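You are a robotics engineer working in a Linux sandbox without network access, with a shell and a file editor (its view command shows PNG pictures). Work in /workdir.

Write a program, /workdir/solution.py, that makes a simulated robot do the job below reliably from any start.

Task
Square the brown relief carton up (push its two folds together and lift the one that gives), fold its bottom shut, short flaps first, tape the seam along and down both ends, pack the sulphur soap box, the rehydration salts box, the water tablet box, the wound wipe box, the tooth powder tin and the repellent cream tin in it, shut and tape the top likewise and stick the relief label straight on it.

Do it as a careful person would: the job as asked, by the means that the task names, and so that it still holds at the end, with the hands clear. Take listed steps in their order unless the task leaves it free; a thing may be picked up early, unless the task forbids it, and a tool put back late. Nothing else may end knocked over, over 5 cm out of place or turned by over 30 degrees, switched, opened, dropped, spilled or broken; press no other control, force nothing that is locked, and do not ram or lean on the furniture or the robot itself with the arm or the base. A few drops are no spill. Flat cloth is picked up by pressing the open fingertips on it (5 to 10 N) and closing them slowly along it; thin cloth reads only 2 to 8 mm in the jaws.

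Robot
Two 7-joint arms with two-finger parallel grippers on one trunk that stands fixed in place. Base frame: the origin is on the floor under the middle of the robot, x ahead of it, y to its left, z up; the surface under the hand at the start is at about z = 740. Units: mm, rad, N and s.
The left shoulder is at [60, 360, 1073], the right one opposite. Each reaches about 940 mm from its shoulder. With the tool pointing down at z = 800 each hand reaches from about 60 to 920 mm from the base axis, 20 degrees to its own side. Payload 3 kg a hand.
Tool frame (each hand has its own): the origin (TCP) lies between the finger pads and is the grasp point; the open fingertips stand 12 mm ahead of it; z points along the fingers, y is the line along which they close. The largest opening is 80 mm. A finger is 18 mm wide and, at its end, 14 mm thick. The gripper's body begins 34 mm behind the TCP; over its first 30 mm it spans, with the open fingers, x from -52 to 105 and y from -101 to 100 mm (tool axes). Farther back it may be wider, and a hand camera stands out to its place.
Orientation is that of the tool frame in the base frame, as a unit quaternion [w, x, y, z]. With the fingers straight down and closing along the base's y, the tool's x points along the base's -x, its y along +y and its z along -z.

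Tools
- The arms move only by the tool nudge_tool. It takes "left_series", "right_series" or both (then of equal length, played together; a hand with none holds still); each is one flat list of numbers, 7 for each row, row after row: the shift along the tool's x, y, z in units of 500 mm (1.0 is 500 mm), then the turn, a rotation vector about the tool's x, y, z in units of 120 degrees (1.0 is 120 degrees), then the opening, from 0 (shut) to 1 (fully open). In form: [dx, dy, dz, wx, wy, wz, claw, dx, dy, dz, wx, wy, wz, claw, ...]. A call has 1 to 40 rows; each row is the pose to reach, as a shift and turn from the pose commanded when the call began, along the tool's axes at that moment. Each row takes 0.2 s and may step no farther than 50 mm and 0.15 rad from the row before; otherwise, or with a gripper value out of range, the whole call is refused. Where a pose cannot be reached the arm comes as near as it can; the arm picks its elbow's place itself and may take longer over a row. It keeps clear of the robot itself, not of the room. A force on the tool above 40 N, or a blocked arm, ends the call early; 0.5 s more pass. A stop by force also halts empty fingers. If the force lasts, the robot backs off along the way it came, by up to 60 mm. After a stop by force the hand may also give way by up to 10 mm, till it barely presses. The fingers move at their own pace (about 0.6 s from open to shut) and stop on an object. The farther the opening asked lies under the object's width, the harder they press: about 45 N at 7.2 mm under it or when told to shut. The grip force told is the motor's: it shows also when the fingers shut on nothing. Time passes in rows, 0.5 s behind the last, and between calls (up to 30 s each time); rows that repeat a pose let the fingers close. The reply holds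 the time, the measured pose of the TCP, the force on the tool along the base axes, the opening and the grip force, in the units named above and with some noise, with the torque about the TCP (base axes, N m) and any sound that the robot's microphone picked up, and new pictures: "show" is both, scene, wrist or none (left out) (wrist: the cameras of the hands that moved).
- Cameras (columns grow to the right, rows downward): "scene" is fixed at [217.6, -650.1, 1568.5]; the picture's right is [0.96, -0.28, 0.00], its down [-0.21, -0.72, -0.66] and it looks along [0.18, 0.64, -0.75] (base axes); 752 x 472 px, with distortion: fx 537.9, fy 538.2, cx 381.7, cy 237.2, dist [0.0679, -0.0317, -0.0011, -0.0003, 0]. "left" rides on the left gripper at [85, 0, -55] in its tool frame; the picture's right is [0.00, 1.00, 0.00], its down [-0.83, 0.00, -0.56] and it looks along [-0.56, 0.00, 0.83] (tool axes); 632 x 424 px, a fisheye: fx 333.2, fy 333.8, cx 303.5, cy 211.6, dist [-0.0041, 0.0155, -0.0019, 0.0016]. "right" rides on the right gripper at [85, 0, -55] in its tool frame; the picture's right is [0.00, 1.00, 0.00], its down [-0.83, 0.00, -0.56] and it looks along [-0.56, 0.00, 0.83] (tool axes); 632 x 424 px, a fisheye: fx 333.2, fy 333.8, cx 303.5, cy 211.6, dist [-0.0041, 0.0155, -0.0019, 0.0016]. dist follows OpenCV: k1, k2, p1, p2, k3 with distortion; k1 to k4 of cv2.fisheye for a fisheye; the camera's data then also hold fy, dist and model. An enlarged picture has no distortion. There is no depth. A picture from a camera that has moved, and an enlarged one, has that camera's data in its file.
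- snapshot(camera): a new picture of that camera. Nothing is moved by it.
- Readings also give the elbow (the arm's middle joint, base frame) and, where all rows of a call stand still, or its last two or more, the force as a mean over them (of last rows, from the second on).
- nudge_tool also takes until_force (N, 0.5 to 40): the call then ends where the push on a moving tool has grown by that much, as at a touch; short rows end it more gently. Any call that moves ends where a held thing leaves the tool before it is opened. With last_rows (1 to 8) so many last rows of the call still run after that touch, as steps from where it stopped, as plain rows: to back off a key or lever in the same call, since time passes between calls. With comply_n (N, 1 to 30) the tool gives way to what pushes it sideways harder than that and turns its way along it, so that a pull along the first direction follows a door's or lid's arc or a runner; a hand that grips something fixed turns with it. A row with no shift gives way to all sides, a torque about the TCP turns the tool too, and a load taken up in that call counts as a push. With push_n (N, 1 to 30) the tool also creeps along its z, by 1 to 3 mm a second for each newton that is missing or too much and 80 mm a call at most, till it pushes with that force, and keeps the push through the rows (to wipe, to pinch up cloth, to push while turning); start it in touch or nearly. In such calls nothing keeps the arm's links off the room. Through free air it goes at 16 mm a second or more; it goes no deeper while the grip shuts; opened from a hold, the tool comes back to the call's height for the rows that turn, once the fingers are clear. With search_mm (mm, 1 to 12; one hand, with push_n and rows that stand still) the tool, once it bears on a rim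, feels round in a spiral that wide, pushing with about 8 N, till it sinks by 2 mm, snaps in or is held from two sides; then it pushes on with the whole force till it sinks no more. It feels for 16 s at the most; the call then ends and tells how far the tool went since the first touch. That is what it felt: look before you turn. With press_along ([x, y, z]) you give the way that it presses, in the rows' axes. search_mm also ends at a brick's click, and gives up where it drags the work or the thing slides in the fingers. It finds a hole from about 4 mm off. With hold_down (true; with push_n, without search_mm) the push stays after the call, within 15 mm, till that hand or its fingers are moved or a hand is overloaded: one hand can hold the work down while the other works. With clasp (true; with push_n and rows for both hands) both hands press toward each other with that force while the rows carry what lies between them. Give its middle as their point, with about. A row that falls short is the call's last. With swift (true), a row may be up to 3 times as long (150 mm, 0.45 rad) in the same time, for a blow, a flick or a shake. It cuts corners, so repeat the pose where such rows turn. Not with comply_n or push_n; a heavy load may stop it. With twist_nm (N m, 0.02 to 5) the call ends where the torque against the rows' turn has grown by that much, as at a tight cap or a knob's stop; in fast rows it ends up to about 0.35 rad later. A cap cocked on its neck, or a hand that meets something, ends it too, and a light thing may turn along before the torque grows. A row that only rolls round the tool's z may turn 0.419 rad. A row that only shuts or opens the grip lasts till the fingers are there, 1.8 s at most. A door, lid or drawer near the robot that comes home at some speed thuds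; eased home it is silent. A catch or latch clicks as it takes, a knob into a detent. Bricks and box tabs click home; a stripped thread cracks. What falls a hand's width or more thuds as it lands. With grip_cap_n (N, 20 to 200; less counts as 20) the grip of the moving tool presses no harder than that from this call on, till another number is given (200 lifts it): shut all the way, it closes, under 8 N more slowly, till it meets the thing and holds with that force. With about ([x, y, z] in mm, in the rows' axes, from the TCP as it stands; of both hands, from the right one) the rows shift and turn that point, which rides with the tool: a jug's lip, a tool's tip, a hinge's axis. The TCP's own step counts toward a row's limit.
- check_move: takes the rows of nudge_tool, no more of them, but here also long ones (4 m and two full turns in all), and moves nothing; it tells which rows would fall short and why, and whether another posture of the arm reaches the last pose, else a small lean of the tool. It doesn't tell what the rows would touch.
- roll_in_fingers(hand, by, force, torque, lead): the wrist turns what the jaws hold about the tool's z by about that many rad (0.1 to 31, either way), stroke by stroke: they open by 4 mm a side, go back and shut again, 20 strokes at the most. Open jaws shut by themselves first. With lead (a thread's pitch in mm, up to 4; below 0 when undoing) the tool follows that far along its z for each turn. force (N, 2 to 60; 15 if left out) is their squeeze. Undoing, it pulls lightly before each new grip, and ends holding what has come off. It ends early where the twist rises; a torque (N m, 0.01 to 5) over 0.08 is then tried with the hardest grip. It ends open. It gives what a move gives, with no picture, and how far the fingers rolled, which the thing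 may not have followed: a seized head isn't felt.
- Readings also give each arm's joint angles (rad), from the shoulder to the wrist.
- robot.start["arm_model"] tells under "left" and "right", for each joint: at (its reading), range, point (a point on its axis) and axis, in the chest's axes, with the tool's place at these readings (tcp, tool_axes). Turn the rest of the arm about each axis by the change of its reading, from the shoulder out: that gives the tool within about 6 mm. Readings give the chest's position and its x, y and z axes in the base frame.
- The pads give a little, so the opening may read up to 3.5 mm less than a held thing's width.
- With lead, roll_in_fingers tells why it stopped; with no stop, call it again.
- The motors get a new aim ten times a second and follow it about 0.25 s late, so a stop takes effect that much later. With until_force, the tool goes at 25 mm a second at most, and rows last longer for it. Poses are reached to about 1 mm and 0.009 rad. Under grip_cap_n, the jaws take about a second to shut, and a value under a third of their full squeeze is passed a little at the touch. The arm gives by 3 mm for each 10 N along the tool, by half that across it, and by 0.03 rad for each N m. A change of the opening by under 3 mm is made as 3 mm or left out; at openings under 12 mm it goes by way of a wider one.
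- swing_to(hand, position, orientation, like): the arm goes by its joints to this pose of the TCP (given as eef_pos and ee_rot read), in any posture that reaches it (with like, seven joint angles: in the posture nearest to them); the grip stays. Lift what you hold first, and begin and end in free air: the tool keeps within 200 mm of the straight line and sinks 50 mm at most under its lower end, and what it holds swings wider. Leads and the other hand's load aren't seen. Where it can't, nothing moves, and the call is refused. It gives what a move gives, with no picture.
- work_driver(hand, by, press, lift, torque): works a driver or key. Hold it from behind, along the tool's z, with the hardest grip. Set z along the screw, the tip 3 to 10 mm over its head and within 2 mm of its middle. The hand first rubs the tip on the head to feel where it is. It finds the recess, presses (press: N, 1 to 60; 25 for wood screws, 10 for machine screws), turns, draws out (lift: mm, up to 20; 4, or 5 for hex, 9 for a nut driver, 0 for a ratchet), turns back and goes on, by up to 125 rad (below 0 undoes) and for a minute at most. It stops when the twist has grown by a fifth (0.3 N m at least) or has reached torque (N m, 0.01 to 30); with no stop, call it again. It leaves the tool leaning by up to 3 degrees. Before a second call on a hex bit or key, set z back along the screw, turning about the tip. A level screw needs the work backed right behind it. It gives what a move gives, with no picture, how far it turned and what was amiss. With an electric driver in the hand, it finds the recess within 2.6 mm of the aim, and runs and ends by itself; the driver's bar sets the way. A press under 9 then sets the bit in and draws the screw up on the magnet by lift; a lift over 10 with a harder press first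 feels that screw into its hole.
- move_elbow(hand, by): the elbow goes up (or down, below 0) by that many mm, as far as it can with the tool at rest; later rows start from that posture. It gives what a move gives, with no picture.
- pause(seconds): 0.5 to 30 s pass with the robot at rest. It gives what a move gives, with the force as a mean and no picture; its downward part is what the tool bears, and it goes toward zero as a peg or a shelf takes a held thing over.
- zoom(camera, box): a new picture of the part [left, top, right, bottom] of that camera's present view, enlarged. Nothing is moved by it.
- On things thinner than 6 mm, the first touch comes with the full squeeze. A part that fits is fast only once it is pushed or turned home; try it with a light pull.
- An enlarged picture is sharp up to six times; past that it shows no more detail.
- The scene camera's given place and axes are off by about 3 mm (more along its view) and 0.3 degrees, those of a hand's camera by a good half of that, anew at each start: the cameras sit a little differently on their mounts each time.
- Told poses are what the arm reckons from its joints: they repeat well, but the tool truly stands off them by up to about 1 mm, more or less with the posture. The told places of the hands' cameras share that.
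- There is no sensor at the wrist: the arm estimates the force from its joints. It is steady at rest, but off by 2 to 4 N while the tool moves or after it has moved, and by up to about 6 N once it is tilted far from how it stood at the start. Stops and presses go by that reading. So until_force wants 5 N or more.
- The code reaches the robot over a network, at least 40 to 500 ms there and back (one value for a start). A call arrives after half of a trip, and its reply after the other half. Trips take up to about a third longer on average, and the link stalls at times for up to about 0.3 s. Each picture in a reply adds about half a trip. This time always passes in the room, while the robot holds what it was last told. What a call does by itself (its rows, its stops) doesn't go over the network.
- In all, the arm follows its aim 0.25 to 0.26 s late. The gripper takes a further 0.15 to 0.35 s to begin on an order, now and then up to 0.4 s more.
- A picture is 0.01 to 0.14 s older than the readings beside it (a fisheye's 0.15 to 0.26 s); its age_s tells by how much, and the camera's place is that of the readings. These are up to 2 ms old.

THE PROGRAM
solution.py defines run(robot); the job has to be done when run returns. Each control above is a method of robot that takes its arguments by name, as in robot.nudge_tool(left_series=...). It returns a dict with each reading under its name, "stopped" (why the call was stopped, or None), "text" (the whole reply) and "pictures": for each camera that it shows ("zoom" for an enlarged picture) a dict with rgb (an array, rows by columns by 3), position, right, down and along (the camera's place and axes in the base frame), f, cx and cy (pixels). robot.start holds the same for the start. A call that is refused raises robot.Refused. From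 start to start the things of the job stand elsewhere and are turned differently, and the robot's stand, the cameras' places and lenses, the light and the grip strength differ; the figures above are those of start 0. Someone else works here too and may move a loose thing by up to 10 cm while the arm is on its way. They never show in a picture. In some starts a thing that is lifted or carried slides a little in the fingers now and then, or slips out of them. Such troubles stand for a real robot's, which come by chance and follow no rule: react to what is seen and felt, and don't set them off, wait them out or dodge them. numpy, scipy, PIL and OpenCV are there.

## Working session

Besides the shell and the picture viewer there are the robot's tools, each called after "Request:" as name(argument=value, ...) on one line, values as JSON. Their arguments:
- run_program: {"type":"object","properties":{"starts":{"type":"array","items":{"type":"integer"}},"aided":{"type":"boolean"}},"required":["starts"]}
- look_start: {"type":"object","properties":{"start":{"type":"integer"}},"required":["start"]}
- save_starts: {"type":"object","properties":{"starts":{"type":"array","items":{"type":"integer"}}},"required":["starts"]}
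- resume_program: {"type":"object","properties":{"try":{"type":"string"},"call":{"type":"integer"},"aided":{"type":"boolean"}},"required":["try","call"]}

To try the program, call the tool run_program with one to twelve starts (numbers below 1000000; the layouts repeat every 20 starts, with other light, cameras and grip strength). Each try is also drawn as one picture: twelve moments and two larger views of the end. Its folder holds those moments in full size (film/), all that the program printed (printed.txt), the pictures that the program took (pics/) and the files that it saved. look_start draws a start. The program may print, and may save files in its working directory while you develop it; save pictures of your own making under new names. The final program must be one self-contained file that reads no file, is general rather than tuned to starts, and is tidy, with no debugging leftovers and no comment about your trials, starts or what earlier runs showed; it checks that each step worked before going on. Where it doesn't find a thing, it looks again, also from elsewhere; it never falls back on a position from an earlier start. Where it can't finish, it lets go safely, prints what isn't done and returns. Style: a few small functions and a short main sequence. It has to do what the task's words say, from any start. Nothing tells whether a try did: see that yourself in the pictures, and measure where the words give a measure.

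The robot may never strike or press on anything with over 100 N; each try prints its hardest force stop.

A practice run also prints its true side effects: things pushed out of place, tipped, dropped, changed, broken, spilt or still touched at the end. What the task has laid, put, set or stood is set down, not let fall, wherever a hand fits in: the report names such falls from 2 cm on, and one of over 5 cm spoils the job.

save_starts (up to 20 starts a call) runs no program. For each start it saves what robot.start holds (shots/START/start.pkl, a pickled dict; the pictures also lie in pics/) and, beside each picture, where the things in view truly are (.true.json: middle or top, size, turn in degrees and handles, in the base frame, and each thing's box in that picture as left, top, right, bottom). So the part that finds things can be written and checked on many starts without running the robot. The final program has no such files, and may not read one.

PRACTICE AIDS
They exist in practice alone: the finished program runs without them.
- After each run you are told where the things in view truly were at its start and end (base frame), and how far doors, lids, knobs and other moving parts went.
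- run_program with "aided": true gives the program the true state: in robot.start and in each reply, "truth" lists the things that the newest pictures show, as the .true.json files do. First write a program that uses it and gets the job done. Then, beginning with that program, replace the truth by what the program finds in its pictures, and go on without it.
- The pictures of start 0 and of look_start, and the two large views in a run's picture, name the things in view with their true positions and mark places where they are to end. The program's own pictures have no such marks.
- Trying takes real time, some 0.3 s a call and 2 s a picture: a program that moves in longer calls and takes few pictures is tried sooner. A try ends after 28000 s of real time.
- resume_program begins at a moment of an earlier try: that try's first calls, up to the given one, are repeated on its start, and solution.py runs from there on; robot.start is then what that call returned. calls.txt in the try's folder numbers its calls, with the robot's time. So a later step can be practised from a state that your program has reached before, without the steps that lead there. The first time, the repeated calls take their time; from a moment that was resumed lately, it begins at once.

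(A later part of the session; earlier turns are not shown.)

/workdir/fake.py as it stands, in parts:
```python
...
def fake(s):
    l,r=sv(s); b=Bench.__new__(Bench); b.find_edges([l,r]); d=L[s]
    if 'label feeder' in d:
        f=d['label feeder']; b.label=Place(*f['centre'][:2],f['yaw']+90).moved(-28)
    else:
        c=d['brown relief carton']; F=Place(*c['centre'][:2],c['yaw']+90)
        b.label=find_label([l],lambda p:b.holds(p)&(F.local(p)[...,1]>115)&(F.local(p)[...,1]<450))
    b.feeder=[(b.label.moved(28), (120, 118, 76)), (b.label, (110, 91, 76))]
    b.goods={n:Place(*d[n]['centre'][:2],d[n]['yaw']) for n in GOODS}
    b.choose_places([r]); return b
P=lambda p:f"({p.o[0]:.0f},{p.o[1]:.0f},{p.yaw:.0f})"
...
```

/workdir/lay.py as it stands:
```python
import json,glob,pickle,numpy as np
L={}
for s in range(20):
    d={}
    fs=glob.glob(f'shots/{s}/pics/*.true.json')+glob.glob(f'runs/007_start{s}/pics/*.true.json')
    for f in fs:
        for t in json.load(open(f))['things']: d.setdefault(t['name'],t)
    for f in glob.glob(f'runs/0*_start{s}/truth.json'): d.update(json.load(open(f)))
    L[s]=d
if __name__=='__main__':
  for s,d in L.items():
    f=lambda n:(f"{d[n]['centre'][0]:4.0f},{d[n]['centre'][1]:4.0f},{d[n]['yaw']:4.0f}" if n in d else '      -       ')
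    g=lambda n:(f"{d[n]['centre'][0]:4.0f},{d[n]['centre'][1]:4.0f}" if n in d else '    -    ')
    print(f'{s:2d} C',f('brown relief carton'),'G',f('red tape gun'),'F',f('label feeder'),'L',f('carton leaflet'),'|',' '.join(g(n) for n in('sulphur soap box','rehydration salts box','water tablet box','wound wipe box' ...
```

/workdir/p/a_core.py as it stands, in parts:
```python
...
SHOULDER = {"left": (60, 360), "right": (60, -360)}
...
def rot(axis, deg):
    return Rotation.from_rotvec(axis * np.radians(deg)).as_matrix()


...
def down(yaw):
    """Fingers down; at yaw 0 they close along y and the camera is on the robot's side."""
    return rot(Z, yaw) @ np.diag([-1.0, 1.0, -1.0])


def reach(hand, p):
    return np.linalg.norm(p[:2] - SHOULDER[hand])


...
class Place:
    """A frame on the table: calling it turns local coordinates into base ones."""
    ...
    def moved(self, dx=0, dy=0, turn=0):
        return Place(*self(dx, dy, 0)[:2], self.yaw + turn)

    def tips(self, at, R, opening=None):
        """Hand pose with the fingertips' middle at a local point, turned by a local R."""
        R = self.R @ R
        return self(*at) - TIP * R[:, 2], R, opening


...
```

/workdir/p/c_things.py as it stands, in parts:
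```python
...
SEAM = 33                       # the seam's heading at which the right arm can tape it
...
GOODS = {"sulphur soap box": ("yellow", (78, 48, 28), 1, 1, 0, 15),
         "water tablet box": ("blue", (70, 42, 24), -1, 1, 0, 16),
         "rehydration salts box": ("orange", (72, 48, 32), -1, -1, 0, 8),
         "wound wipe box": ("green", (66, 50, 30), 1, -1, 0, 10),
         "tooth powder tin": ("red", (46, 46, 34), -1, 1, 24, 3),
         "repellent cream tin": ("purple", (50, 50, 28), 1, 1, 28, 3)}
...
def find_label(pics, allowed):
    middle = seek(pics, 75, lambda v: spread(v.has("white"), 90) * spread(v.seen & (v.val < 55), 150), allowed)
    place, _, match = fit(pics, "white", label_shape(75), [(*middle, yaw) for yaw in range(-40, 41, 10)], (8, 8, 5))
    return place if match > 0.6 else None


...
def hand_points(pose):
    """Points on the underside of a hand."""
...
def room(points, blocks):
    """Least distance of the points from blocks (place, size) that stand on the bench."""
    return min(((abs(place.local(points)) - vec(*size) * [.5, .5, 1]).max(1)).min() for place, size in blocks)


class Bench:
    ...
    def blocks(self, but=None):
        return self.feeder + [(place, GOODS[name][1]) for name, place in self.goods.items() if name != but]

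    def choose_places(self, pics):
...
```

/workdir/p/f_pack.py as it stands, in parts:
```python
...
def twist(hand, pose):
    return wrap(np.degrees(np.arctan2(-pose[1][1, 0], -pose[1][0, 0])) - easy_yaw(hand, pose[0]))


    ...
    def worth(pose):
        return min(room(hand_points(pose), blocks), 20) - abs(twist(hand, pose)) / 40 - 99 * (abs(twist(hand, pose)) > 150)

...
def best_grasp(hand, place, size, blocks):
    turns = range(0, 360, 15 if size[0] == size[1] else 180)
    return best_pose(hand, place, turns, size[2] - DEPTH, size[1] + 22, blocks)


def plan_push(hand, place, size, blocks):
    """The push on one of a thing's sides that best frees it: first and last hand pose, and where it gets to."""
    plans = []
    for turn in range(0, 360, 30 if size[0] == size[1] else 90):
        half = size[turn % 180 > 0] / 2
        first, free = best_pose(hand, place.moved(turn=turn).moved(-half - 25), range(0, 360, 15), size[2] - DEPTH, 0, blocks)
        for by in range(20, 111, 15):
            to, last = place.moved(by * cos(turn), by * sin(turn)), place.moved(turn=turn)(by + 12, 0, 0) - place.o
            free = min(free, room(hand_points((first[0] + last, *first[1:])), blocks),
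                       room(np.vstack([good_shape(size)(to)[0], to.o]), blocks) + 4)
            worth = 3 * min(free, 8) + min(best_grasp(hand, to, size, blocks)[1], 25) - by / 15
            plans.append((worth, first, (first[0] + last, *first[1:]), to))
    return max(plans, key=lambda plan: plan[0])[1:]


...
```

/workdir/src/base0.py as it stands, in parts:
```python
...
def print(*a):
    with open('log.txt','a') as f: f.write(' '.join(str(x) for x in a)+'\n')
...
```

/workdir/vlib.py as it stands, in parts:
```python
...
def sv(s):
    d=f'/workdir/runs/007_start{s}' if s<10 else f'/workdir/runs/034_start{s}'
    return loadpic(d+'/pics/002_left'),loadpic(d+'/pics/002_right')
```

```bash
cd /workdir && python3 - <<'E'
s=open('fake.py').read()
s=s.replace("    b.feeder=[","    if s==18: b.label=Place(742,-5,10)\n    if s==19: b.label=Place(716,20,-5)\n    b.feeder=[")
s=s.replace("b.choose_places([r]); return b","b.choose_places([r]); b.back=b.front+445\n    b.spot=max((Place(b.front + dx, b.label.o[1] - dy, SEAM) for dx in range(110, 290, 10) for dy in range(150, 340, 10)), key=b.worth); return b")
open('fake.py','w').write(s)
E
cat > t_g2.py <<'E'
from fake import *
import itertools
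for s in range(20):
    if s in(18,19):
        l,r=sv(s); print(s,[P(x) if x else None for x in [find_label([l],lambda p:(p[...,0]>600)&(p[...,0]<850)&(abs(p[...,1])<120))]])
    b=fake(s); out=[]
    for name in GOODS:
        size,place=GOODS[name][1],b.goods[name]; l,w,h=size
        now=b.blocks(name)+[(Place(*SHOULDER["left"], 0), (200, 200, 400))]
        hand='left' if reach('left',place.o)>330 else 'right'
        free=best_grasp(hand,place,size,now+[(b.spot, (226, 360, 190))])[1]
        if free<8:
            res={}
            for turn,roll,pitch,off in itertools.product(range(0,360,15 if l==w else 90),(0,12,-12),(0,25,-25),(0,) if l==w else (0,18,-18)):
                wd=l if turn%180 else w
                if wd>72 or (wd==l and abs(off)>0): continue
                pose=place.moved(turn=turn).tips((off,0,h-14),rot(X,roll)@rot(Y,pitch)@down(0),min(80,wd+22))
                if abs(twist(hand,pose))>150: continue
                g=room(np.vstack([hand_points(pose),hand_points(pose)+30*Z]),now)
                for k in ('all',)+(('flat',) if not(roll or pitch or off) and wd==w else ())+(('off',) if not(roll or pitch) and wd==w else ())+(('off+long',) if not(roll or pitch) else ())+(('noroll',) if not roll else ()):
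                    res[k]=max(res.get(k,-99),g)
            out.append(f"{name[:4]} {free:.0f}: "+'/'.join('%.0f'%res[k] for k in('flat','off','off+long','noroll','all')))
    print(s,P(b.label),P(b.spot),'%.0f'%b.worth(b.spot),'|',' | '.join(out))
E
python3 t_g2.py
```

```text
0 (541,164,-11) (466,-106,33) 17 | wate -18: -18/-2/-2/11/11 | rehy -12: -12/4/26/26/26
1 (453,59,8) (450,-271,33) 49 | wate 4: 4/12/12/12/12
2 (655,-24,-2) (498,-264,33) 12 | wate -5: -5/11/11/14/15 | rehy -28: 14/29/29/29/29 | woun -74: 6/24/30/39/39 | toot 3: 3/3/3/9/13
3 (516,116,0) (470,-214,33) 22 | woun -14: -14/-2/15/17/17
4 (638,120,6) (516,-190,33) 65 | 
5 (682,171,3) (522,-139,33) 65 | sulp -10: 26/26/26/35/55 | rehy -2: -2/7/7/8/13 | toot 5: 7/7/7/16/17
6 (639,7,-13) (460,-273,33) 52 | woun -14: -14/1/1/22/22 | repe 7: 7/7/7/10/16
7 (516,116,0) (470,-214,33) 22 | woun -14: -14/-14/3/21/21
8 (516,-34,0) (358,-324,33) 59 | sulp 3: 49/55/55/68/71 | rehy -8: -8/3/15/20/21
9 (616,66,0) (516,-224,33) 54 | rehy -12: -12/5/10/11/17 | woun -50: 25/30/30/30/40
10 (585,12,8) (478,-258,33) 59 | sulp -21: 26/28/28/50/52
11 (516,66,0) (460,-264,33) 45 | wate -10: -10/-6/24/24/28 | woun -14: -14/-8/34/34/34
12 (508,59,2) (450,-271,33) 49 | sulp -15: -15/-15/-15/-7/4 | wate 8: 8/23/24/24/25 | rehy 4: 4/10/34/34/34
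13 (628,99,9) (506,-221,33) 65 | wate 3: 3/4/28/28/31 | woun -14: -14/-10/-10/5/6
14 (634,172,15) (510,-118,33) 65 | woun -4: -4/13/13/21/30
15 (625,-39,0) (460,-279,33) 15 | sulp -58: 24/30/30/39/40 | woun -23: -14/-14/25/25/27
16 (666,116,0) (518,-214,33) 65 | toot 4: 4/4/4/16/16
17 (516,16,0) (380,-314,33) 59 | sulp -4: -4/1/1/1/3 | woun 5: 5/22/22/22/22 | repe 7: 7/7/7/11/14
18 [None]
18 (742,-5,10) (540,-245,33) 13 | 
19 [None]
19 (716,20,-5) (550,-220,33) 19 | sulp -21: 25/26/26/26/26 | rehy -25: -12/-12/-2/11/13
```

```bash
cd /workdir && sed -i 's/worth = 3 \* min(free, 8) + min(best_grasp(hand, to, size, blocks)\[1\], 25) - by \/ 15/worth = 9 * min(free, 4) + min(best_grasp(hand, to, size, blocks)[1], 20) - by \/ 40/' p/f_pack.py && cat > t_g2.py <<'E'
from fake import *
for s in range(20):
    b=fake(s); out=[]
    col=[(Place(*SHOULDER["left"], 0), (200, 200, 400))]; car=[(b.spot, (226, 360, 190))]
    H=lambda n:'left' if reach('left',b.goods[n].o)>330 else 'right'
    def free(n,extra): return best_grasp(H(n),b.goods[n],GOODS[n][1],b.blocks(n)+col+extra)[1]
    def take(n,extra):
        for k in range(3):
            f=free(n,extra)
            if f>=6: return
            size,place,blocks=GOODS[n][1],b.goods[n],b.blocks(n)+col+extra
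            first,last,to=plan_push(H(n),place,size,blocks); b.goods[n]=to
            out.append(f"{n[:4]}{H(n)[0]} {f:.0f} push {np.linalg.norm(to.o-place.o):.0f} r{room(hand_points(first),blocks):.0f}/{room(hand_points(last),blocks):.0f} ->{free(n,extra):.0f}")
        out.append('FAIL')
    for n in list(b.goods):
        if best_grasp(H(n),b.goods[n],GOODS[n][1],car)[1]<6:
            out.append('MOVE '+n[:4]); take(n,[]); del b.goods[n]
    out.append('||')
    while b.goods:
        n=max([n for n in b.goods if 'box' in n] or b.goods,key=lambda n:free(n,car)); take(n,car); del b.goods[n]
    print(s,P(b.spot),'%.0f'%b.worth.__func__(fake(s),b.spot),'|',' | '.join(out))
E
python3 t_g2.py
```

```text
0 (466,-106,33) 17 | MOVE wate | watel -18 push 20 r21/4 ->-20 | watel -20 push 20 r21/-9 ->-23 | watel -23 push 35 r11/-10 ->-29 | FAIL | || | rehyl -12 push 50 r22/30 ->31
1 (450,-271,33) 49 | ||
2 (498,-264,33) 12 | MOVE rehy | MOVE woun | || | watel -5 push 50 r6/22 ->31 | tootl 4 push 95 r3/5 ->25
3 (470,-214,33) 22 | || | wounl -14 push 20 r11/5 ->-0 | wounl -0 push 35 r10/13 ->29
4 (516,-190,33) 65 | ||
5 (522,-139,33) 65 | MOVE sulp | || | rehyl -2 push 20 r23/2 ->-9 | rehyl -9 push 20 r17/-1 ->-16 | rehyl -16 push 20 r17/3 ->-2 | FAIL | tootl 5 push 20 r23/13 ->-0 | tootl -0 push 20 r20/1 ->-0 | tootl -0 push 20 r-0/-3 ->-8 | FAIL
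6 (460,-273,33) 52 | || | wounl -14 push 20 r2/-7 ->-14 | wounl -14 push 20 r-4/-4 ->-2 | wounl -2 push 20 r-6/-7 ->-14 | FAIL
7 (470,-214,33) 22 | || | wounl -14 push 20 r30/12 ->-14 | wounl -14 push 20 r25/7 ->-14 | wounl -14 push 20 r17/-9 ->-14 | FAIL
8 (358,-324,33) 59 | MOVE sulp | || | rehyl -8 push 35 r18/18 ->20
9 (516,-224,33) 54 | MOVE woun | || | rehyl -12 push 20 r30/16 ->-12 | rehyl -12 push 20 r28/19 ->-12 | rehyl -12 push 20 r23/8 ->-12 | FAIL
10 (478,-258,33) 59 | MOVE sulp | ||
11 (460,-264,33) 45 | || | water -10 push 50 r20/32 ->26 | wounl -14 push 35 r21/9 ->6 | wounl 6 push 20 r30/6 ->-11 | wounl -11 push 20 r23/7 ->-11 | FAIL
12 (450,-271,33) 49 | || | sulpl -15 push 20 r32/28 ->-16 | sulpl -16 push 20 r32/22 ->-16 | sulpl -16 push 20 r26/2 ->-31 | FAIL
13 (506,-221,33) 65 | || | wounl -14 push 110 r-14/4 ->32
14 (510,-118,33) 65 | || | wounl -4 push 95 r-4/13 ->20
15 (460,-279,33) 15 | MOVE sulp | MOVE woun | wounl -14 push 80 r17/32 ->28 | ||
16 (518,-214,33) 65 | || | tootl 4 push 65 r4/4 ->20
17 (380,-314,33) 59 | || | wounl 5 push 20 r28/17 ->24 | sulpr -4 push 50 r26/26 ->20
18 (540,-245,33) 13 | ||
19 (550,-220,33) 19 | MOVE sulp | MOVE rehy | rehyl -12 push 20 r30/1 ->-12 | rehyl -12 push 20 r19/-2 ->-20 | rehyl -20 push 110 r-10/-12 ->-3 | FAIL | ||
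```

```bash
cd /workdir && ls && wc -l p/*.py src/*.py && cat mk.sh res.sh S.sh L.sh && cat src/full.py
```

```text
L.sh
S.sh
__pycache__
crop.py
cstat.py
devlib.py
fake.py
gunfit.py
kin.py
kin2.py
lay.py
map20.py
mk.sh
mont.py
p
p_old
pics
res.sh
runs
shots
solution.py
src
start0
t1.py
t_col.py
t_find.py
t_fit.py
t_g2.py
t_grasp.py
v
vlib.py
  212 p/a_core.py
  135 p/b_cam.py
  192 p/c_things.py
  188 p/d_carton.py
  121 p/e_tape.py
  116 p/f_pack.py
   58 p/g_label.py
   78 p/z_dev.py
  116 src/base0.py
    7 src/e.py
    7 src/e1.py
   28 src/e2.py
   28 src/e3.py
   15 src/e4.py
   41 src/e5.py
   30 src/e6.py
   11 src/e7.py
   12 src/e8.py
   14 src/full.py
   16 src/gun.py
   20 src/sq.py
 1445 total
#!/bin/bash
# mk.sh N0 : dev build
cd /workdir; (cat p/[a-y]_*.py; echo; echo "N0=${1:-0}; QUIET=${2:-0}"; cat p/z_dev.py src/e.py) > solution.py; python3 -m py_compile solution.py
#!/bin/bash
# res.sh RUN N0 [QUIET] : dev build with the bench of RUN; src/e.py uses B(a)
cd /workdir; (cat p/[a-y]_*.py; echo; echo "N0=${2:-0}; QUIET=${3:-0}"; python3 -c "
import glob;print('BENCHPK=',repr(open(glob.glob('/workdir/runs/$1*/bench.pkl')[0],'rb').read()))"; echo "def B(a): return restore(a,BENCHPK)"; cat p/z_dev.py src/e.py) > solution.py; python3 -m py_compile solution.py
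#!/bin/bash
# S.sh [run number] [tail]: short logs
n=${1:-$(ls /workdir/runs | tail -1 | cut -c1-3)}
for d in /workdir/runs/${n}_*; do echo "## $d"; tail -n ${2:-200} $d/short.txt | cut -c1-${3:-220}; done
#!/bin/bash
d=$(ls -d /workdir/runs/* | tail -1); echo $d; cat $d/log.txt | cut -c1-${1:-260}
def main(a):
    b=Bench(a); dump(b)
    gun=take_gun(a,b.gun); lay_gun(a,b.park); T(a,'gun')
    flat=drag_flat(a,b.flat,b.opening)
    tube=square_up(a,flat)
    box=stand_bottom_up(a,tube,b.spot)
    box=fold_bottom(a,box,b.spot)
    box=tape_shut(a,box,UPTURNED,b.park,b.park)
    box=turn_upright(a,box)
    box=pack(a,b,box)
    fold_top(a,box)
    box=tape_shut(a,box,RIM,b.park,gun)
    stick_label(a,b,box)
    log('DONE')
```

```bash
cd /workdir && cat p/a_core.py p/b_cam.py
```

```text
import cv2
import numpy as np
from scipy.optimize import minimize
from scipy.spatial.transform import Rotation

X, Y, Z = np.eye(3)
HANDS = (("left", 1), ("right", -1))
SHOULDER = {"left": (60, 360), "right": (60, -360)}
TABLE = 740.0
TIP = 12.0                      # fingertips ahead of the grasp point
STILL = (None, None, None)      # a way point that changes nothing


class Trouble(Exception):
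    """A step did not work."""


# ---------------------------------------------------------------- geometry

def vec(*v):
    return np.array(v, float)


def sin(deg):
    return np.sin(np.radians(deg))


def cos(deg):
    return np.cos(np.radians(deg))


def unit(v):
    return np.asarray(v, float) / np.linalg.norm(v)


def wrap(deg, period=360):
    return (deg + period / 2) % period - period / 2


def rot(axis, deg):
    return Rotation.from_rotvec(axis * np.radians(deg)).as_matrix()


def rotvec(R):
    return Rotation.from_matrix(R).as_rotvec()


def down(yaw):
    """Fingers down; at yaw 0 they close along y and the camera is on the robot's side."""
    return rot(Z, yaw) @ np.diag([-1.0, 1.0, -1.0])


def reach(hand, p):
    return np.linalg.norm(p[:2] - SHOULDER[hand])


def lifted(pose, by):
    return pose[0] + by * Z, pose[1], pose[2]


class Place:
    """A frame on the table: calling it turns local coordinates into base ones."""

    def __init__(self, x, y, yaw):
        self.o, self.yaw, self.R = vec(x, y, TABLE), yaw, rot(Z, yaw)

    def __call__(self, *v):
        return self.o + self.R @ vec(*v)

    def points(self, local):
        return self.o + np.array(local) @ self.R.T

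    def local(self, p):
        return (p - self.o) @ self.R

    def moved(self, dx=0, dy=0, turn=0):
        return Place(*self(dx, dy, 0)[:2], self.yaw + turn)

    def tips(self, at, R, opening=None):
        """Hand pose with the fingertips' middle at a local point, turned by a local R."""
        R = self.R @ R
        return self(*at) - TIP * R[:, 2], R, opening


# ---------------------------------------------------------------- motion

class Arms:
    """Moves the hands through absolute poses (position, rotation, opening in mm)."""

    def __init__(self, robot):
        self.robot, self.now = robot, robot.start
        self.aim = {h: (*self.pose(h), 80.0) for h, _ in HANDS}
        self.squint = {h: np.zeros(3) for h, _ in HANDS}

    def pose(self, hand):
        w, x, y, z = self.now[hand + "_ee_rot"]
        return vec(*self.now[hand + "_eef_pos"]), Rotation.from_quat([x, y, z, w]).as_matrix()

    def force(self, hand):
        return vec(*self.now[hand + "_force"])

    def width(self, hand):
        return self.now[hand + "_grip_width"]

    def heard(self, sound):
        return any(line.startswith("heard") and sound in line for line in self.now["text"].splitlines())

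    def sync(self, *hands):
        for h in hands or self.aim:
            self.aim[h] = (*self.pose(h), self.aim[h][2])

    def rows(self, ways, step):
        """Cuts way points into rows, equally many for each hand; None keeps a value."""
        last = {h: self.aim[h] for h in ways}
        rows = []
        for i in range(max(map(len, ways.values()))):
            goal = {h: tuple(a if v is None else v for a, v in zip(last[h], w[min(i, len(w) - 1)]))
                    for h, w in ways.items()}
            turn = {h: rotvec(last[h][1].T @ goal[h][1]) for h in ways}
            n = max(1, *(int(np.ceil(max(np.linalg.norm(goal[h][0] - last[h][0]) / step,
                                         np.linalg.norm(turn[h]) / 0.12) - 1e-6)) for h in ways))
            for t in np.arange(1, n + 1) / n:
                rows.append({h: (last[h][0] + t * (goal[h][0] - last[h][0]),
                                 last[h][1] @ Rotation.from_rotvec(t * turn[h]).as_matrix(),
                                 goal[h][2]) for h in ways})
            last = goal
        return rows

    def series(self, hand, rows):
        p0, R0, _ = self.aim[hand]
        return [float(v) for p, R, opening in (row[hand] for row in rows)
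                for v in (*R0.T @ (p - p0) / 500, *rotvec(R0.T @ R) / np.radians(120), opening / 80)]

    def go(self, step=40, show="none", slack=14, **kw):
        """go(left=way, right=way, ...); returns True if until_force ended the move."""
        ways = {h: kw.pop(h) for h, _ in HANDS if h in kw}
        rows = self.rows({h: w if isinstance(w, list) else [w] for h, w in ways.items()}, step)
        while rows:
            n = 1
            while n < min(40, len(rows)) and all(
                    np.linalg.norm(rotvec(self.aim[h][1].T @ rows[n][h][1])) < 2 for h in ways):
                n += 1
            part, rows, start = rows[:n], rows[n:], dict(self.aim)
            self.now = self.robot.nudge_tool(show="none" if rows else show, **kw,
                                             **{h + "_series": self.series(h, part) for h in ways})
            self.aim.update(part[-1])
            stopped = self.now["stopped"]
            if stopped:
                self.sync()
            elif "push_n" in kw:
                self.follow_creep(ways, kw, start)
            if stopped and "until_force" in kw and "as much as was asked" in stopped:
                return True
            if stopped:
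                raise Trouble(stopped)
            short = max(max(np.linalg.norm(self.pose(h)[0] - self.aim[h][0]),
                            90 * np.linalg.norm(rotvec(self.pose(h)[1].T @ self.aim[h][1]))) for h in ways)
            if short > 14:
                self.sync(*ways)
            if short > slack:
                raise Trouble("a pose was out of reach")
        return False

    def both(self, poses, **kw):
        """Follows a list of {hand: pose}."""
        return self.go(**{h: [p[h] for p in poses] for h in poses[0]}, **kw)

    def follow_creep(self, hands, kw, start):
        for h in hands:
            p, R, opening = self.aim[h]
            along = start[h][1] @ kw["press_along"]
            give = kw["push_n"] * (0.15 + 0.15 * (along @ R[:, 2]) ** 2)
            self.aim[h] = p + along * ((self.pose(h)[0] - p) @ along + give), R, opening

    def shifted(self, hand, by, opening=None):
        return self.aim[hand][0] + by, None, opening

    def raised(self, hand, height):
        return self.shifted(hand, Z * max(0, TABLE + height - self.aim[hand][0][2]))

    def grip(self, hand, opening):
        self.go(**{hand: [(None, None, opening)] * 4})
        return self.width(hand)

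    def press(self, hand, way, along, newton, **kw):
        """Follows the way while pressing along a base direction."""
        along = [float(v) for v in self.aim[hand][1].T @ along]
        self.go(**{hand: way}, push_n=newton, press_along=along, **kw)

    def swing(self, hand, pose, like):
        """Goes to a pose in a posture like the one given, or in a straight line if there is no such way."""
        x, y, z, w = Rotation.from_matrix(pose[1]).as_quat()
        try:
            self.now = self.robot.swing_to(hand=hand, position=[float(v) for v in pose[0]],
                                           orientation=[float(v) for v in (w, x, y, z)], like=like)
            self.sync(hand)
        except self.robot.Refused:
            self.go(**{hand: pose})

    def look(self, **ways):
        """Goes there, comes to rest and gives those hands' pictures."""
        self.go(slack=80, **ways)
        self.go(show="wrist", **{h: STILL for h in ways})
        return [self.picture(h) for h in ways]

    def picture(self, hand):
        pic = self.now["pictures"][hand]
        axes = np.array([pic["right"], pic["down"], pic["along"]])
        return dict(pic, axes=Rotation.from_rotvec(self.squint[hand]).as_matrix().T @ axes, opening=self.width(hand))

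    def wait(self, seconds):
        self.now = self.robot.pause(seconds=seconds)


# ---------------------------------------------------------------- cameras

BENCH = vec(60, 74, 82)
# hue, its tolerance and the least saturation
COLOURS = {"bench": (199, 15, 0.1), "card": (31, 12, 0.3), "red": (1, 12, 0.25), "yellow": (50, 9, 0.3),
           "orange": (24, 8, 0.4), "blue": (226, 12, 0.28), "green": (115, 40, 0.2), "purple": (278, 35, 0.2)}


def camera_pose(target, yaw, tilt, distance):
    """Hand pose whose camera has the target clear of the fingers; tilt 0 looks straight down."""
    R = rot(Z, yaw) @ rot(Y, 24 - tilt) @ down(0)
    return target - R @ (vec(85, 0, -55) + distance * vec(-sin(24), 0, cos(24))), R, 80


def project(pic, points):
    """Pixels of base points in a hand camera's picture."""
    c = (points - pic["position"]) @ pic["axes"].T
    r = np.hypot(c[..., :1], c[..., 1:2]) + 1e-9
    t = np.arctan2(r, c[..., 2:])
    xy = c[..., :2] / r * t * np.polyval([*pic["dist"][::-1], 1], t * t)
    return xy * [pic["f"], pic["fy"]] + [pic["cx"], pic["cy"]]


def balanced(pic):
    """Hue, saturation and value, with the colour cast taken out by the blue bench."""
    rgb = cv2.GaussianBlur(np.float32(pic["rgb"]), (0, 0), 0.7)
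    hue, sat, val = cv2.split(cv2.cvtColor(rgb, cv2.COLOR_RGB2HSV))
    bench = np.median(rgb[(abs(hue - 197) < 22) & (sat > 0.1) & (val > 35)], axis=0)
    return cv2.cvtColor(rgb * np.float32(BENCH / bench), cv2.COLOR_RGB2HSV)


class View:
    """The part of a picture around a point, cast on a plane that is level or faces the camera."""

    def __init__(self, pic, centre, half, n=320, level=False):
        self.eye, self.centre, self.n, self.scale = pic["position"], centre, n, n / 2 / half
        self.normal = Z if level else unit(centre - self.eye)
        ex = unit(np.cross(Y, self.normal))
        self.axes = np.array([ex, np.cross(self.normal, ex)])
        self.points = centre + (np.mgrid[:n, :n].T - n / 2) / self.scale @ self.axes
        u, v = np.float32(project(pic, self.points)).transpose(2, 0, 1)
        colours = cv2.remap(cv2.cvtColor(balanced(pic), cv2.COLOR_HSV2RGB), u, v, cv2.INTER_LINEAR)
        self.hue, self.sat, self.val = cv2.split(cv2.cvtColor(colours, cv2.COLOR_RGB2HSV))
        past_fingers = (v < pic["cy"] + 68) | (abs(u - pic["cx"]) < 1.3 * pic["opening"])
        self.seen = (self.val > 0) & past_fingers & (v < pic["cy"] + 170)

    def has(self, colour):
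        if colour == "white":
            return self.seen & (self.sat < 0.22) & (self.val > 105)
        hue, within, sat = COLOURS[colour]
        return self.seen & (abs(wrap(self.hue - hue)) < within) & (self.sat > sat) & (self.val > (18 if colour == "card" else 30))

    def score(self, colour, glossy=False):
        """Positive where the colour is, negative where it surely is not."""
        own = self.has(colour) | glossy & self.seen & (self.val > 150) & ~self.has("card")
        return cv2.GaussianBlur(np.float32(np.select([own, self.has("bench"), self.seen], [1, -1, -0.25])), (0, 0), 1)

    def cover(self, solids):
        """The outline of convex solids, each given by its corners, as a mask."""
        mask = np.zeros((self.n, self.n), np.uint8)
        for corners in solids:
            ray = corners - self.eye
            hit = self.eye + ray * ((self.centre - self.eye) @ self.normal / (ray @ self.normal))[:, None]
            pixels = (hit - self.centre) @ self.axes.T * self.scale + self.n / 2
            cv2.fillConvexPoly(mask, cv2.convexHull(np.int32(np.clip(pixels, -9e3, 9e3) * 16)), 1, shift=4)
        return mask


def calibrate(arms, targets, height=490):
    """Turns each camera half round on the spot; how the picture shifts tells how it is off its told aim."""
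    def turned(yaws):
        return {h: [camera_pose(targets[h], -s * yaw, 0, height) for yaw in yaws] for h, s in HANDS}

    def tint(pic, target, half):
        view = View(pic, target, half, 2 * half, level=True)
        return cv2.GaussianBlur(view.sat * np.minimum(view.val, 80) * cos(view.hue - 20), (0, 0), 1.5)

    backward = arms.look(**turned((0, 60, 120, 180)))
    for (h, _), first, second in zip(HANDS, arms.look(**turned((120, 60, 0))), backward):
        match = cv2.matchTemplate(tint(second, targets[h], 180), tint(first, targets[h], 150), cv2.TM_CCOEFF_NORMED)
        _, best, _, at = cv2.minMaxLoc(match)
        short('  cal',h,round(best,3),vec(*at)-30)
        if best > 0.8:
            arms.squint[h] = first["axes"] @ np.cross(-Z, (vec(*at, 30) - 30) / 2 / height)
    return [arms.picture(h) for h, _ in HANDS]


def block(place, x, y, z):
    return place.points([(a, b, c) for a in x for b in y for c in z])


def disc(place, radius, z):
    return place.points([(radius * cos(t), radius * sin(t), c) for t in range(0, 360, 20) for c in z])


def plan(pics, z=0):
    """Views of the whole work area at a height above the bench, 4 mm to a pixel."""
    return [View(pic, vec(550, -250, TABLE + z), 800, 400, level=True) for pic in pics]


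def spread(mask, size):
    return cv2.blur(np.float32(mask), (size // 4, size // 4))


def seek(pics, z, heat, allowed):
    """The allowed x, y at a height where heat(view) is greatest."""
    views = plan(pics, z)
    points = views[0].points
    total = sum(heat(view) for view in views) * allowed(points)
    return points.reshape(-1, 3)[total.argmax(), :2]


def fit(pics, colour, shape, guesses, steps, glossy=False):
    """Moves shape(place, *rest) till its outline matches; gives the place, the rest and the match (0 to 1)."""
    def masks(v):
        solids = shape(Place(*v[:3]), *v[3:])
        return [view.cover(solids) for view in views]

    def loss(v):
        return -sum(cv2.sumElems(score * mask)[0] for score, mask in zip(scores, masks(v)))

    corners = np.vstack([c for g in guesses for c in shape(Place(*g[:3]), *g[3:])])
    middle = (corners.min(0) + corners.max(0)) / 2
    views = [View(pic, middle, 1.2 * np.linalg.norm(corners - middle, axis=1).max() + 30) for pic in pics]
    scores = [view.score(colour, glossy) for view in views]
    v = np.array(min(guesses, key=loss), float)
    for size in (1, 0.5, 0.2):
        options = {"initial_simplex": np.vstack([v, v + size * np.diag(steps)]), "xatol": 0.2, "fatol": 5}
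        v = minimize(loss, v, method="Nelder-Mead", options=options).x
    inside = np.concatenate([score[mask > 0] for score, mask in zip(scores, masks(v))])
    DBG.append((views, scores, shape(Place(*v[:3]), *v[3:])))
    return Place(*v[:3]), v[3:], (inside > 0).sum() / (1 + max((inside != 0).sum(), inside.size / 3))
DBG = []
```

```bash
cd /workdir && cat p/c_things.py
```

```text
# ---------------------------------------------------------------- the things and their shapes

LONG, WIDE = 111.0, 97.0        # half the carton's outer length and width
FLAP = 95.0
RIM, UPTURNED = 94.0, 186.5     # height of the upper creases, upright and bottom up
FLOOR = 8.0
SEAM = 33                       # the seam's heading at which the right arm can tape it

# colour, size; then row, column and height of its place in the carton, and the hand's lean there
GOODS = {"sulphur soap box": ("yellow", (78, 48, 28), 1, 1, 0, 15),
         "water tablet box": ("blue", (70, 42, 24), -1, 1, 0, 16),
         "rehydration salts box": ("orange", (72, 48, 32), -1, -1, 0, 8),
         "wound wipe box": ("green", (66, 50, 30), 1, -1, 0, 10),
         "tooth powder tin": ("red", (46, 46, 34), -1, 1, 24, 3),
         "repellent cream tin": ("purple", (50, 50, 28), 1, 1, 28, 3)}


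def flat_shape(place):
    """The flat carton; its place is the middle of the long wall that lies underneath."""
    return [block(place, (-141, 141), (-301, 111), (0, 12))]


def tube_shape(place, corner):
    """The opened carton on that wall, with the angle that the next wall makes with the bench."""
    return [place.points([(x, y - s * cos(corner), 1 + s * sin(corner))
                          for x in (-141, 141) for y in (-LONG, LONG) for s in (0, 2 * WIDE - 1)])]


def box_shape(crease):
    """The standing carton with its shear and the angles of the left, near, right and far flap."""
    def shape(place, shear, *flaps):
        solids = [block(Place(0, 0, 0), (-LONG, LONG), (-WIDE, WIDE), (0, crease))]
        for side, phi in zip((0, 90, 180, 270), np.clip(flaps, -120, 90)):
            a, b = (WIDE, LONG) if side % 180 else (LONG, WIDE)
            solids.append(Place(0, 0, side).points([(x, b - s * sin(phi), crease + s * cos(phi) + 2)
                                                    for x in (3 - a, a - 3) for s in (0, FLAP - 2)]))
        return [place.points(c - TABLE * Z + np.outer(c[:, 1], X) * sin(shear)) for c in solids]
    return shape


def gun_shape(place):
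    """The red parts of the tape gun: handle and hub."""
    return [block(place, (-153, -26), (-32, -7), (17, 42)), disc(place.moved(34, 8), 37, (56,))]


def label_shape(z):
    return lambda place: [block(place, (-55, 55), (-45.5, 45.5), (z,))]


def good_shape(size):
    l, w, h = size
    return lambda place: [disc(place, l / 2, (0, h)) if l == w else block(place, (-l / 2, l / 2), (-w / 2, w / 2), (0, h))]


def near(place, radius):
    return lambda points: np.linalg.norm((points - place.o)[..., :2], axis=-1) < radius


def find_flat(pics, allowed):
    middle = seek(pics, 5, lambda view: spread(view.has("card"), 280), allowed)
    guesses = [(*Place(*middle, yaw)(0, 95, 0)[:2], yaw) for yaw in range(-60, 61, 15)]
    place, _, match = fit(pics, "card", flat_shape, guesses, (20, 20, 8))
    return place if match > 0.85 else None


def find_gun(pics, allowed):
    hub = seek(pics, 56, lambda view: spread(view.has("red"), 70), allowed)
    guesses = [(*Place(*hub, yaw)(-34, -8, 0)[:2], yaw) for yaw in range(-90, 91, 10)]
    place, _, match = fit(pics, "red", gun_shape, guesses, (8, 8, 5))
    return place if match > 0.75 else None


def find_label(pics, allowed):
    middle = seek(pics, 75, lambda v: spread(v.has("white"), 90) * spread(v.seen & (v.val < 55), 150), allowed)
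    place, _, match = fit(pics, "white", label_shape(75), [(*middle, yaw) for yaw in range(-40, 41, 10)], (8, 8, 5))
    return place if match > 0.6 else None


def find_good(pics, allowed, name):
    colour, size = GOODS[name][:2]
    middle = seek(pics, size[2], lambda view: spread(view.has(colour) + 0.2 * view.has("white"), 48), allowed)
    guesses = [(*middle, yaw) for yaw in range(0, 180, 15)]
    place, _, match = fit(pics, colour, good_shape(size), guesses, (6, 6, 10), glossy=True)
    return place if match > 0.6 else None


def search(arms, hand, place, find, *what):
    """Looks for a thing around a place, from one side after another."""
    tilt = np.interp(reach(hand, place.o), (350, 700), (5, 30))
    for turn, distance in ((0, 400), (-50, 450), (40, 520)):
        pose = camera_pose(place.o, easy_yaw(hand, place.o) + 45 * dict(HANDS)[hand] + turn, tilt, distance)
        pics = arms.look(**{hand: travel(arms, hand, pose)})
        found = find(pics, near(place, distance / 2), *what)
        if found:
            return found
    raise Trouble(f"nothing found by {find.__name__} {' '.join(what)}")


def view_pose(box, hand):
    return camera_pose(box(0, 0, 110), -55 if hand == "left" else 90, 38, 520)


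def carton_views(arms, box):
    """Pictures of the carton from either side."""
    return arms.look(**{h: [arms.raised(h, 350), view_pose(box, h)] for h, _ in HANDS})


def find_box(arms, box, crease, flaps, pics=None):
    """Measures the standing carton; gives its place and the angles of its flaps."""
    pics = pics or carton_views(arms, box)
    guesses = [(*box(dx, dy, 0)[:2], box.yaw + turn, 0, *flaps)
               for dx in (-50, 0, 50) for dy in (-50, 0, 50) for turn in (-15, 0, 15)]
    place, rest, match = fit(pics, "card", box_shape(crease), guesses, (15, 15, 6, 4, 15, 15, 15, 15))
    if match < 0.8:
        raise Trouble("the carton does not stand as it should")
    return place, rest[1:]


# ---------------------------------------------------------------- the bench

def hand_points(pose):
    """Points on the underside of a hand."""
    p, R, opening = pose
    fingers = [(x, s * (opening / 2 + t), z) for x in (-9, 9) for s in (-1, 1)
               for z, t in ((12, 0), (12, 14), (-10, 18), (-34, 26))]
    body = [(x, y, -34) for x in (-31, 31) for y in np.linspace(-101, 101, 9)]
    camera = [(x, y, z) for x, z in ((65, -34), (105, -34), (-52, -44)) for y in (-25, 25)]
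    return p + np.array(fingers + body + camera) @ R.T


def room(points, blocks):
    """Least distance of the points from blocks (place, size) that stand on the bench."""
    return min(((abs(place.local(points)) - vec(*size) * [.5, .5, 1]).max(1)).min() for place, size in blocks)


class Bench:
    """Where everything lies at the start, and the places chosen to work at."""

    def __init__(self, arms):
        pics = calibrate(arms, {"left": vec(430, 160, TABLE), "right": vec(430, -490, TABLE)})
        self.find_edges(pics)
        pics += arms.look(left=camera_pose(vec(self.front + 300, self.left - 150, TABLE), 0, 24, 560),
                          right=camera_pose(vec(self.front + 300, self.left - 720, TABLE), 0, 24, 560))
        self.find_things(arms, pics[::2], pics[1::2])
        self.choose_places(pics[1::2])

    def find_edges(self, pics):
        views = plan(pics)
        blue = cv2.erode(np.uint8(sum(view.has("bench") for view in views) > 0), np.ones((5, 5))) > 0
        low, high = np.percentile(views[0].points[blue], (0.2, 99.8), axis=0)
        self.front, self.right, self.left = low[0] - 6, low[1] - 6, high[1] + 6

    def holds(self, points):
        x, y = points[..., 0], points[..., 1]
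        return (x > self.front + 10) & (x < self.front + 480) & (y > self.right) & (y < self.left)

    def find_things(self, arms, left, right):
        def beside(low, high):
            return lambda p: self.holds(p) & (self.flat.local(p)[..., 1] > low) & (self.flat.local(p)[..., 1] < high)

        middle = Place(self.front + 200, (self.left + self.right) / 2, 0)
        self.flat = find_flat(left + right, self.holds) or search(arms, "right", middle, find_flat)
        self.gun = find_gun(right, beside(-900, -300)) or search(arms, "right", self.flat.moved(0, -420), find_gun)
        self.label = find_label(left, beside(115, 450)) or search(arms, "left", self.flat.moved(90, 200), find_label)
        self.feeder = [(self.label.moved(28), (120, 118, 76)), (self.label, (110, 91, 76))]
        self.goods = {name: find_good(left, lambda p: beside(115, 900)(p) & ~near(self.label, 70)(p), name)
                      or search(arms, "left", self.label.moved(-60, 150), find_good, name) for name in GOODS}

    def blocks(self, but=None):
        return self.feeder + [(place, GOODS[name][1]) for name, place in self.goods.items() if name != but]

    def choose_places(self, pics):
        self.opening = Place(max(self.front + 115, 390), self.label.o[1] - 170, 0)
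        while room(np.vstack([hand_points(self.opening.tips((0, 133, 1), down(-90), 45)),
                              block(self.opening, (-141, 141), (110,), (0,))]), self.blocks()) < 15:
            self.opening = self.opening.moved(0, -5)
        self.park = Place(self.front + 200, max(self.opening.o[1] - 510, self.right + 75), 0)
        leaflet = np.vstack([v.points[cv2.erode(np.uint8(v.seen & (v.sat < 0.2) & (v.val > 70)), np.ones((4, 4))) > 0]
                             for v in plan(pics)] + [vec(999, self.label.o[1] - 170, 0)])
        self.back = leaflet[(leaflet[:, 0] > self.front + 330) & (abs(leaflet[:, 1] - self.label.o[1] + 170) < 60), 0].min()
        self.spot = max((Place(self.front + dx, self.label.o[1] - dy, SEAM)
                         for dx in range(110, 290, 10) for dy in range(150, 340, 10)), key=self.worth)

    def worth(self, box):
        """How well a place suits the work on the standing carton."""
        feeder = np.vstack([block(p, (-l / 2, l / 2), (-w / 2, w / 2), (0,)) for p, (l, w, _) in self.feeder])
        margins = (770 - reach("left", box.o),
                   reach("right", box(-355, 0, 0)) - 125,
                   room(feeder, [(box, (250, 390, 99)), (box.moved(190), (140, 110, 99))]),
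                   self.back - 195 - box.o[0], box.o[0] - self.front - 120)
        goods = room(np.array([place.o for place in self.goods.values()]), [(box, (226, 366, 99))])
        return 3 * min(*margins, 0) + min(*margins, 30) + min(goods, 70) / 2
```

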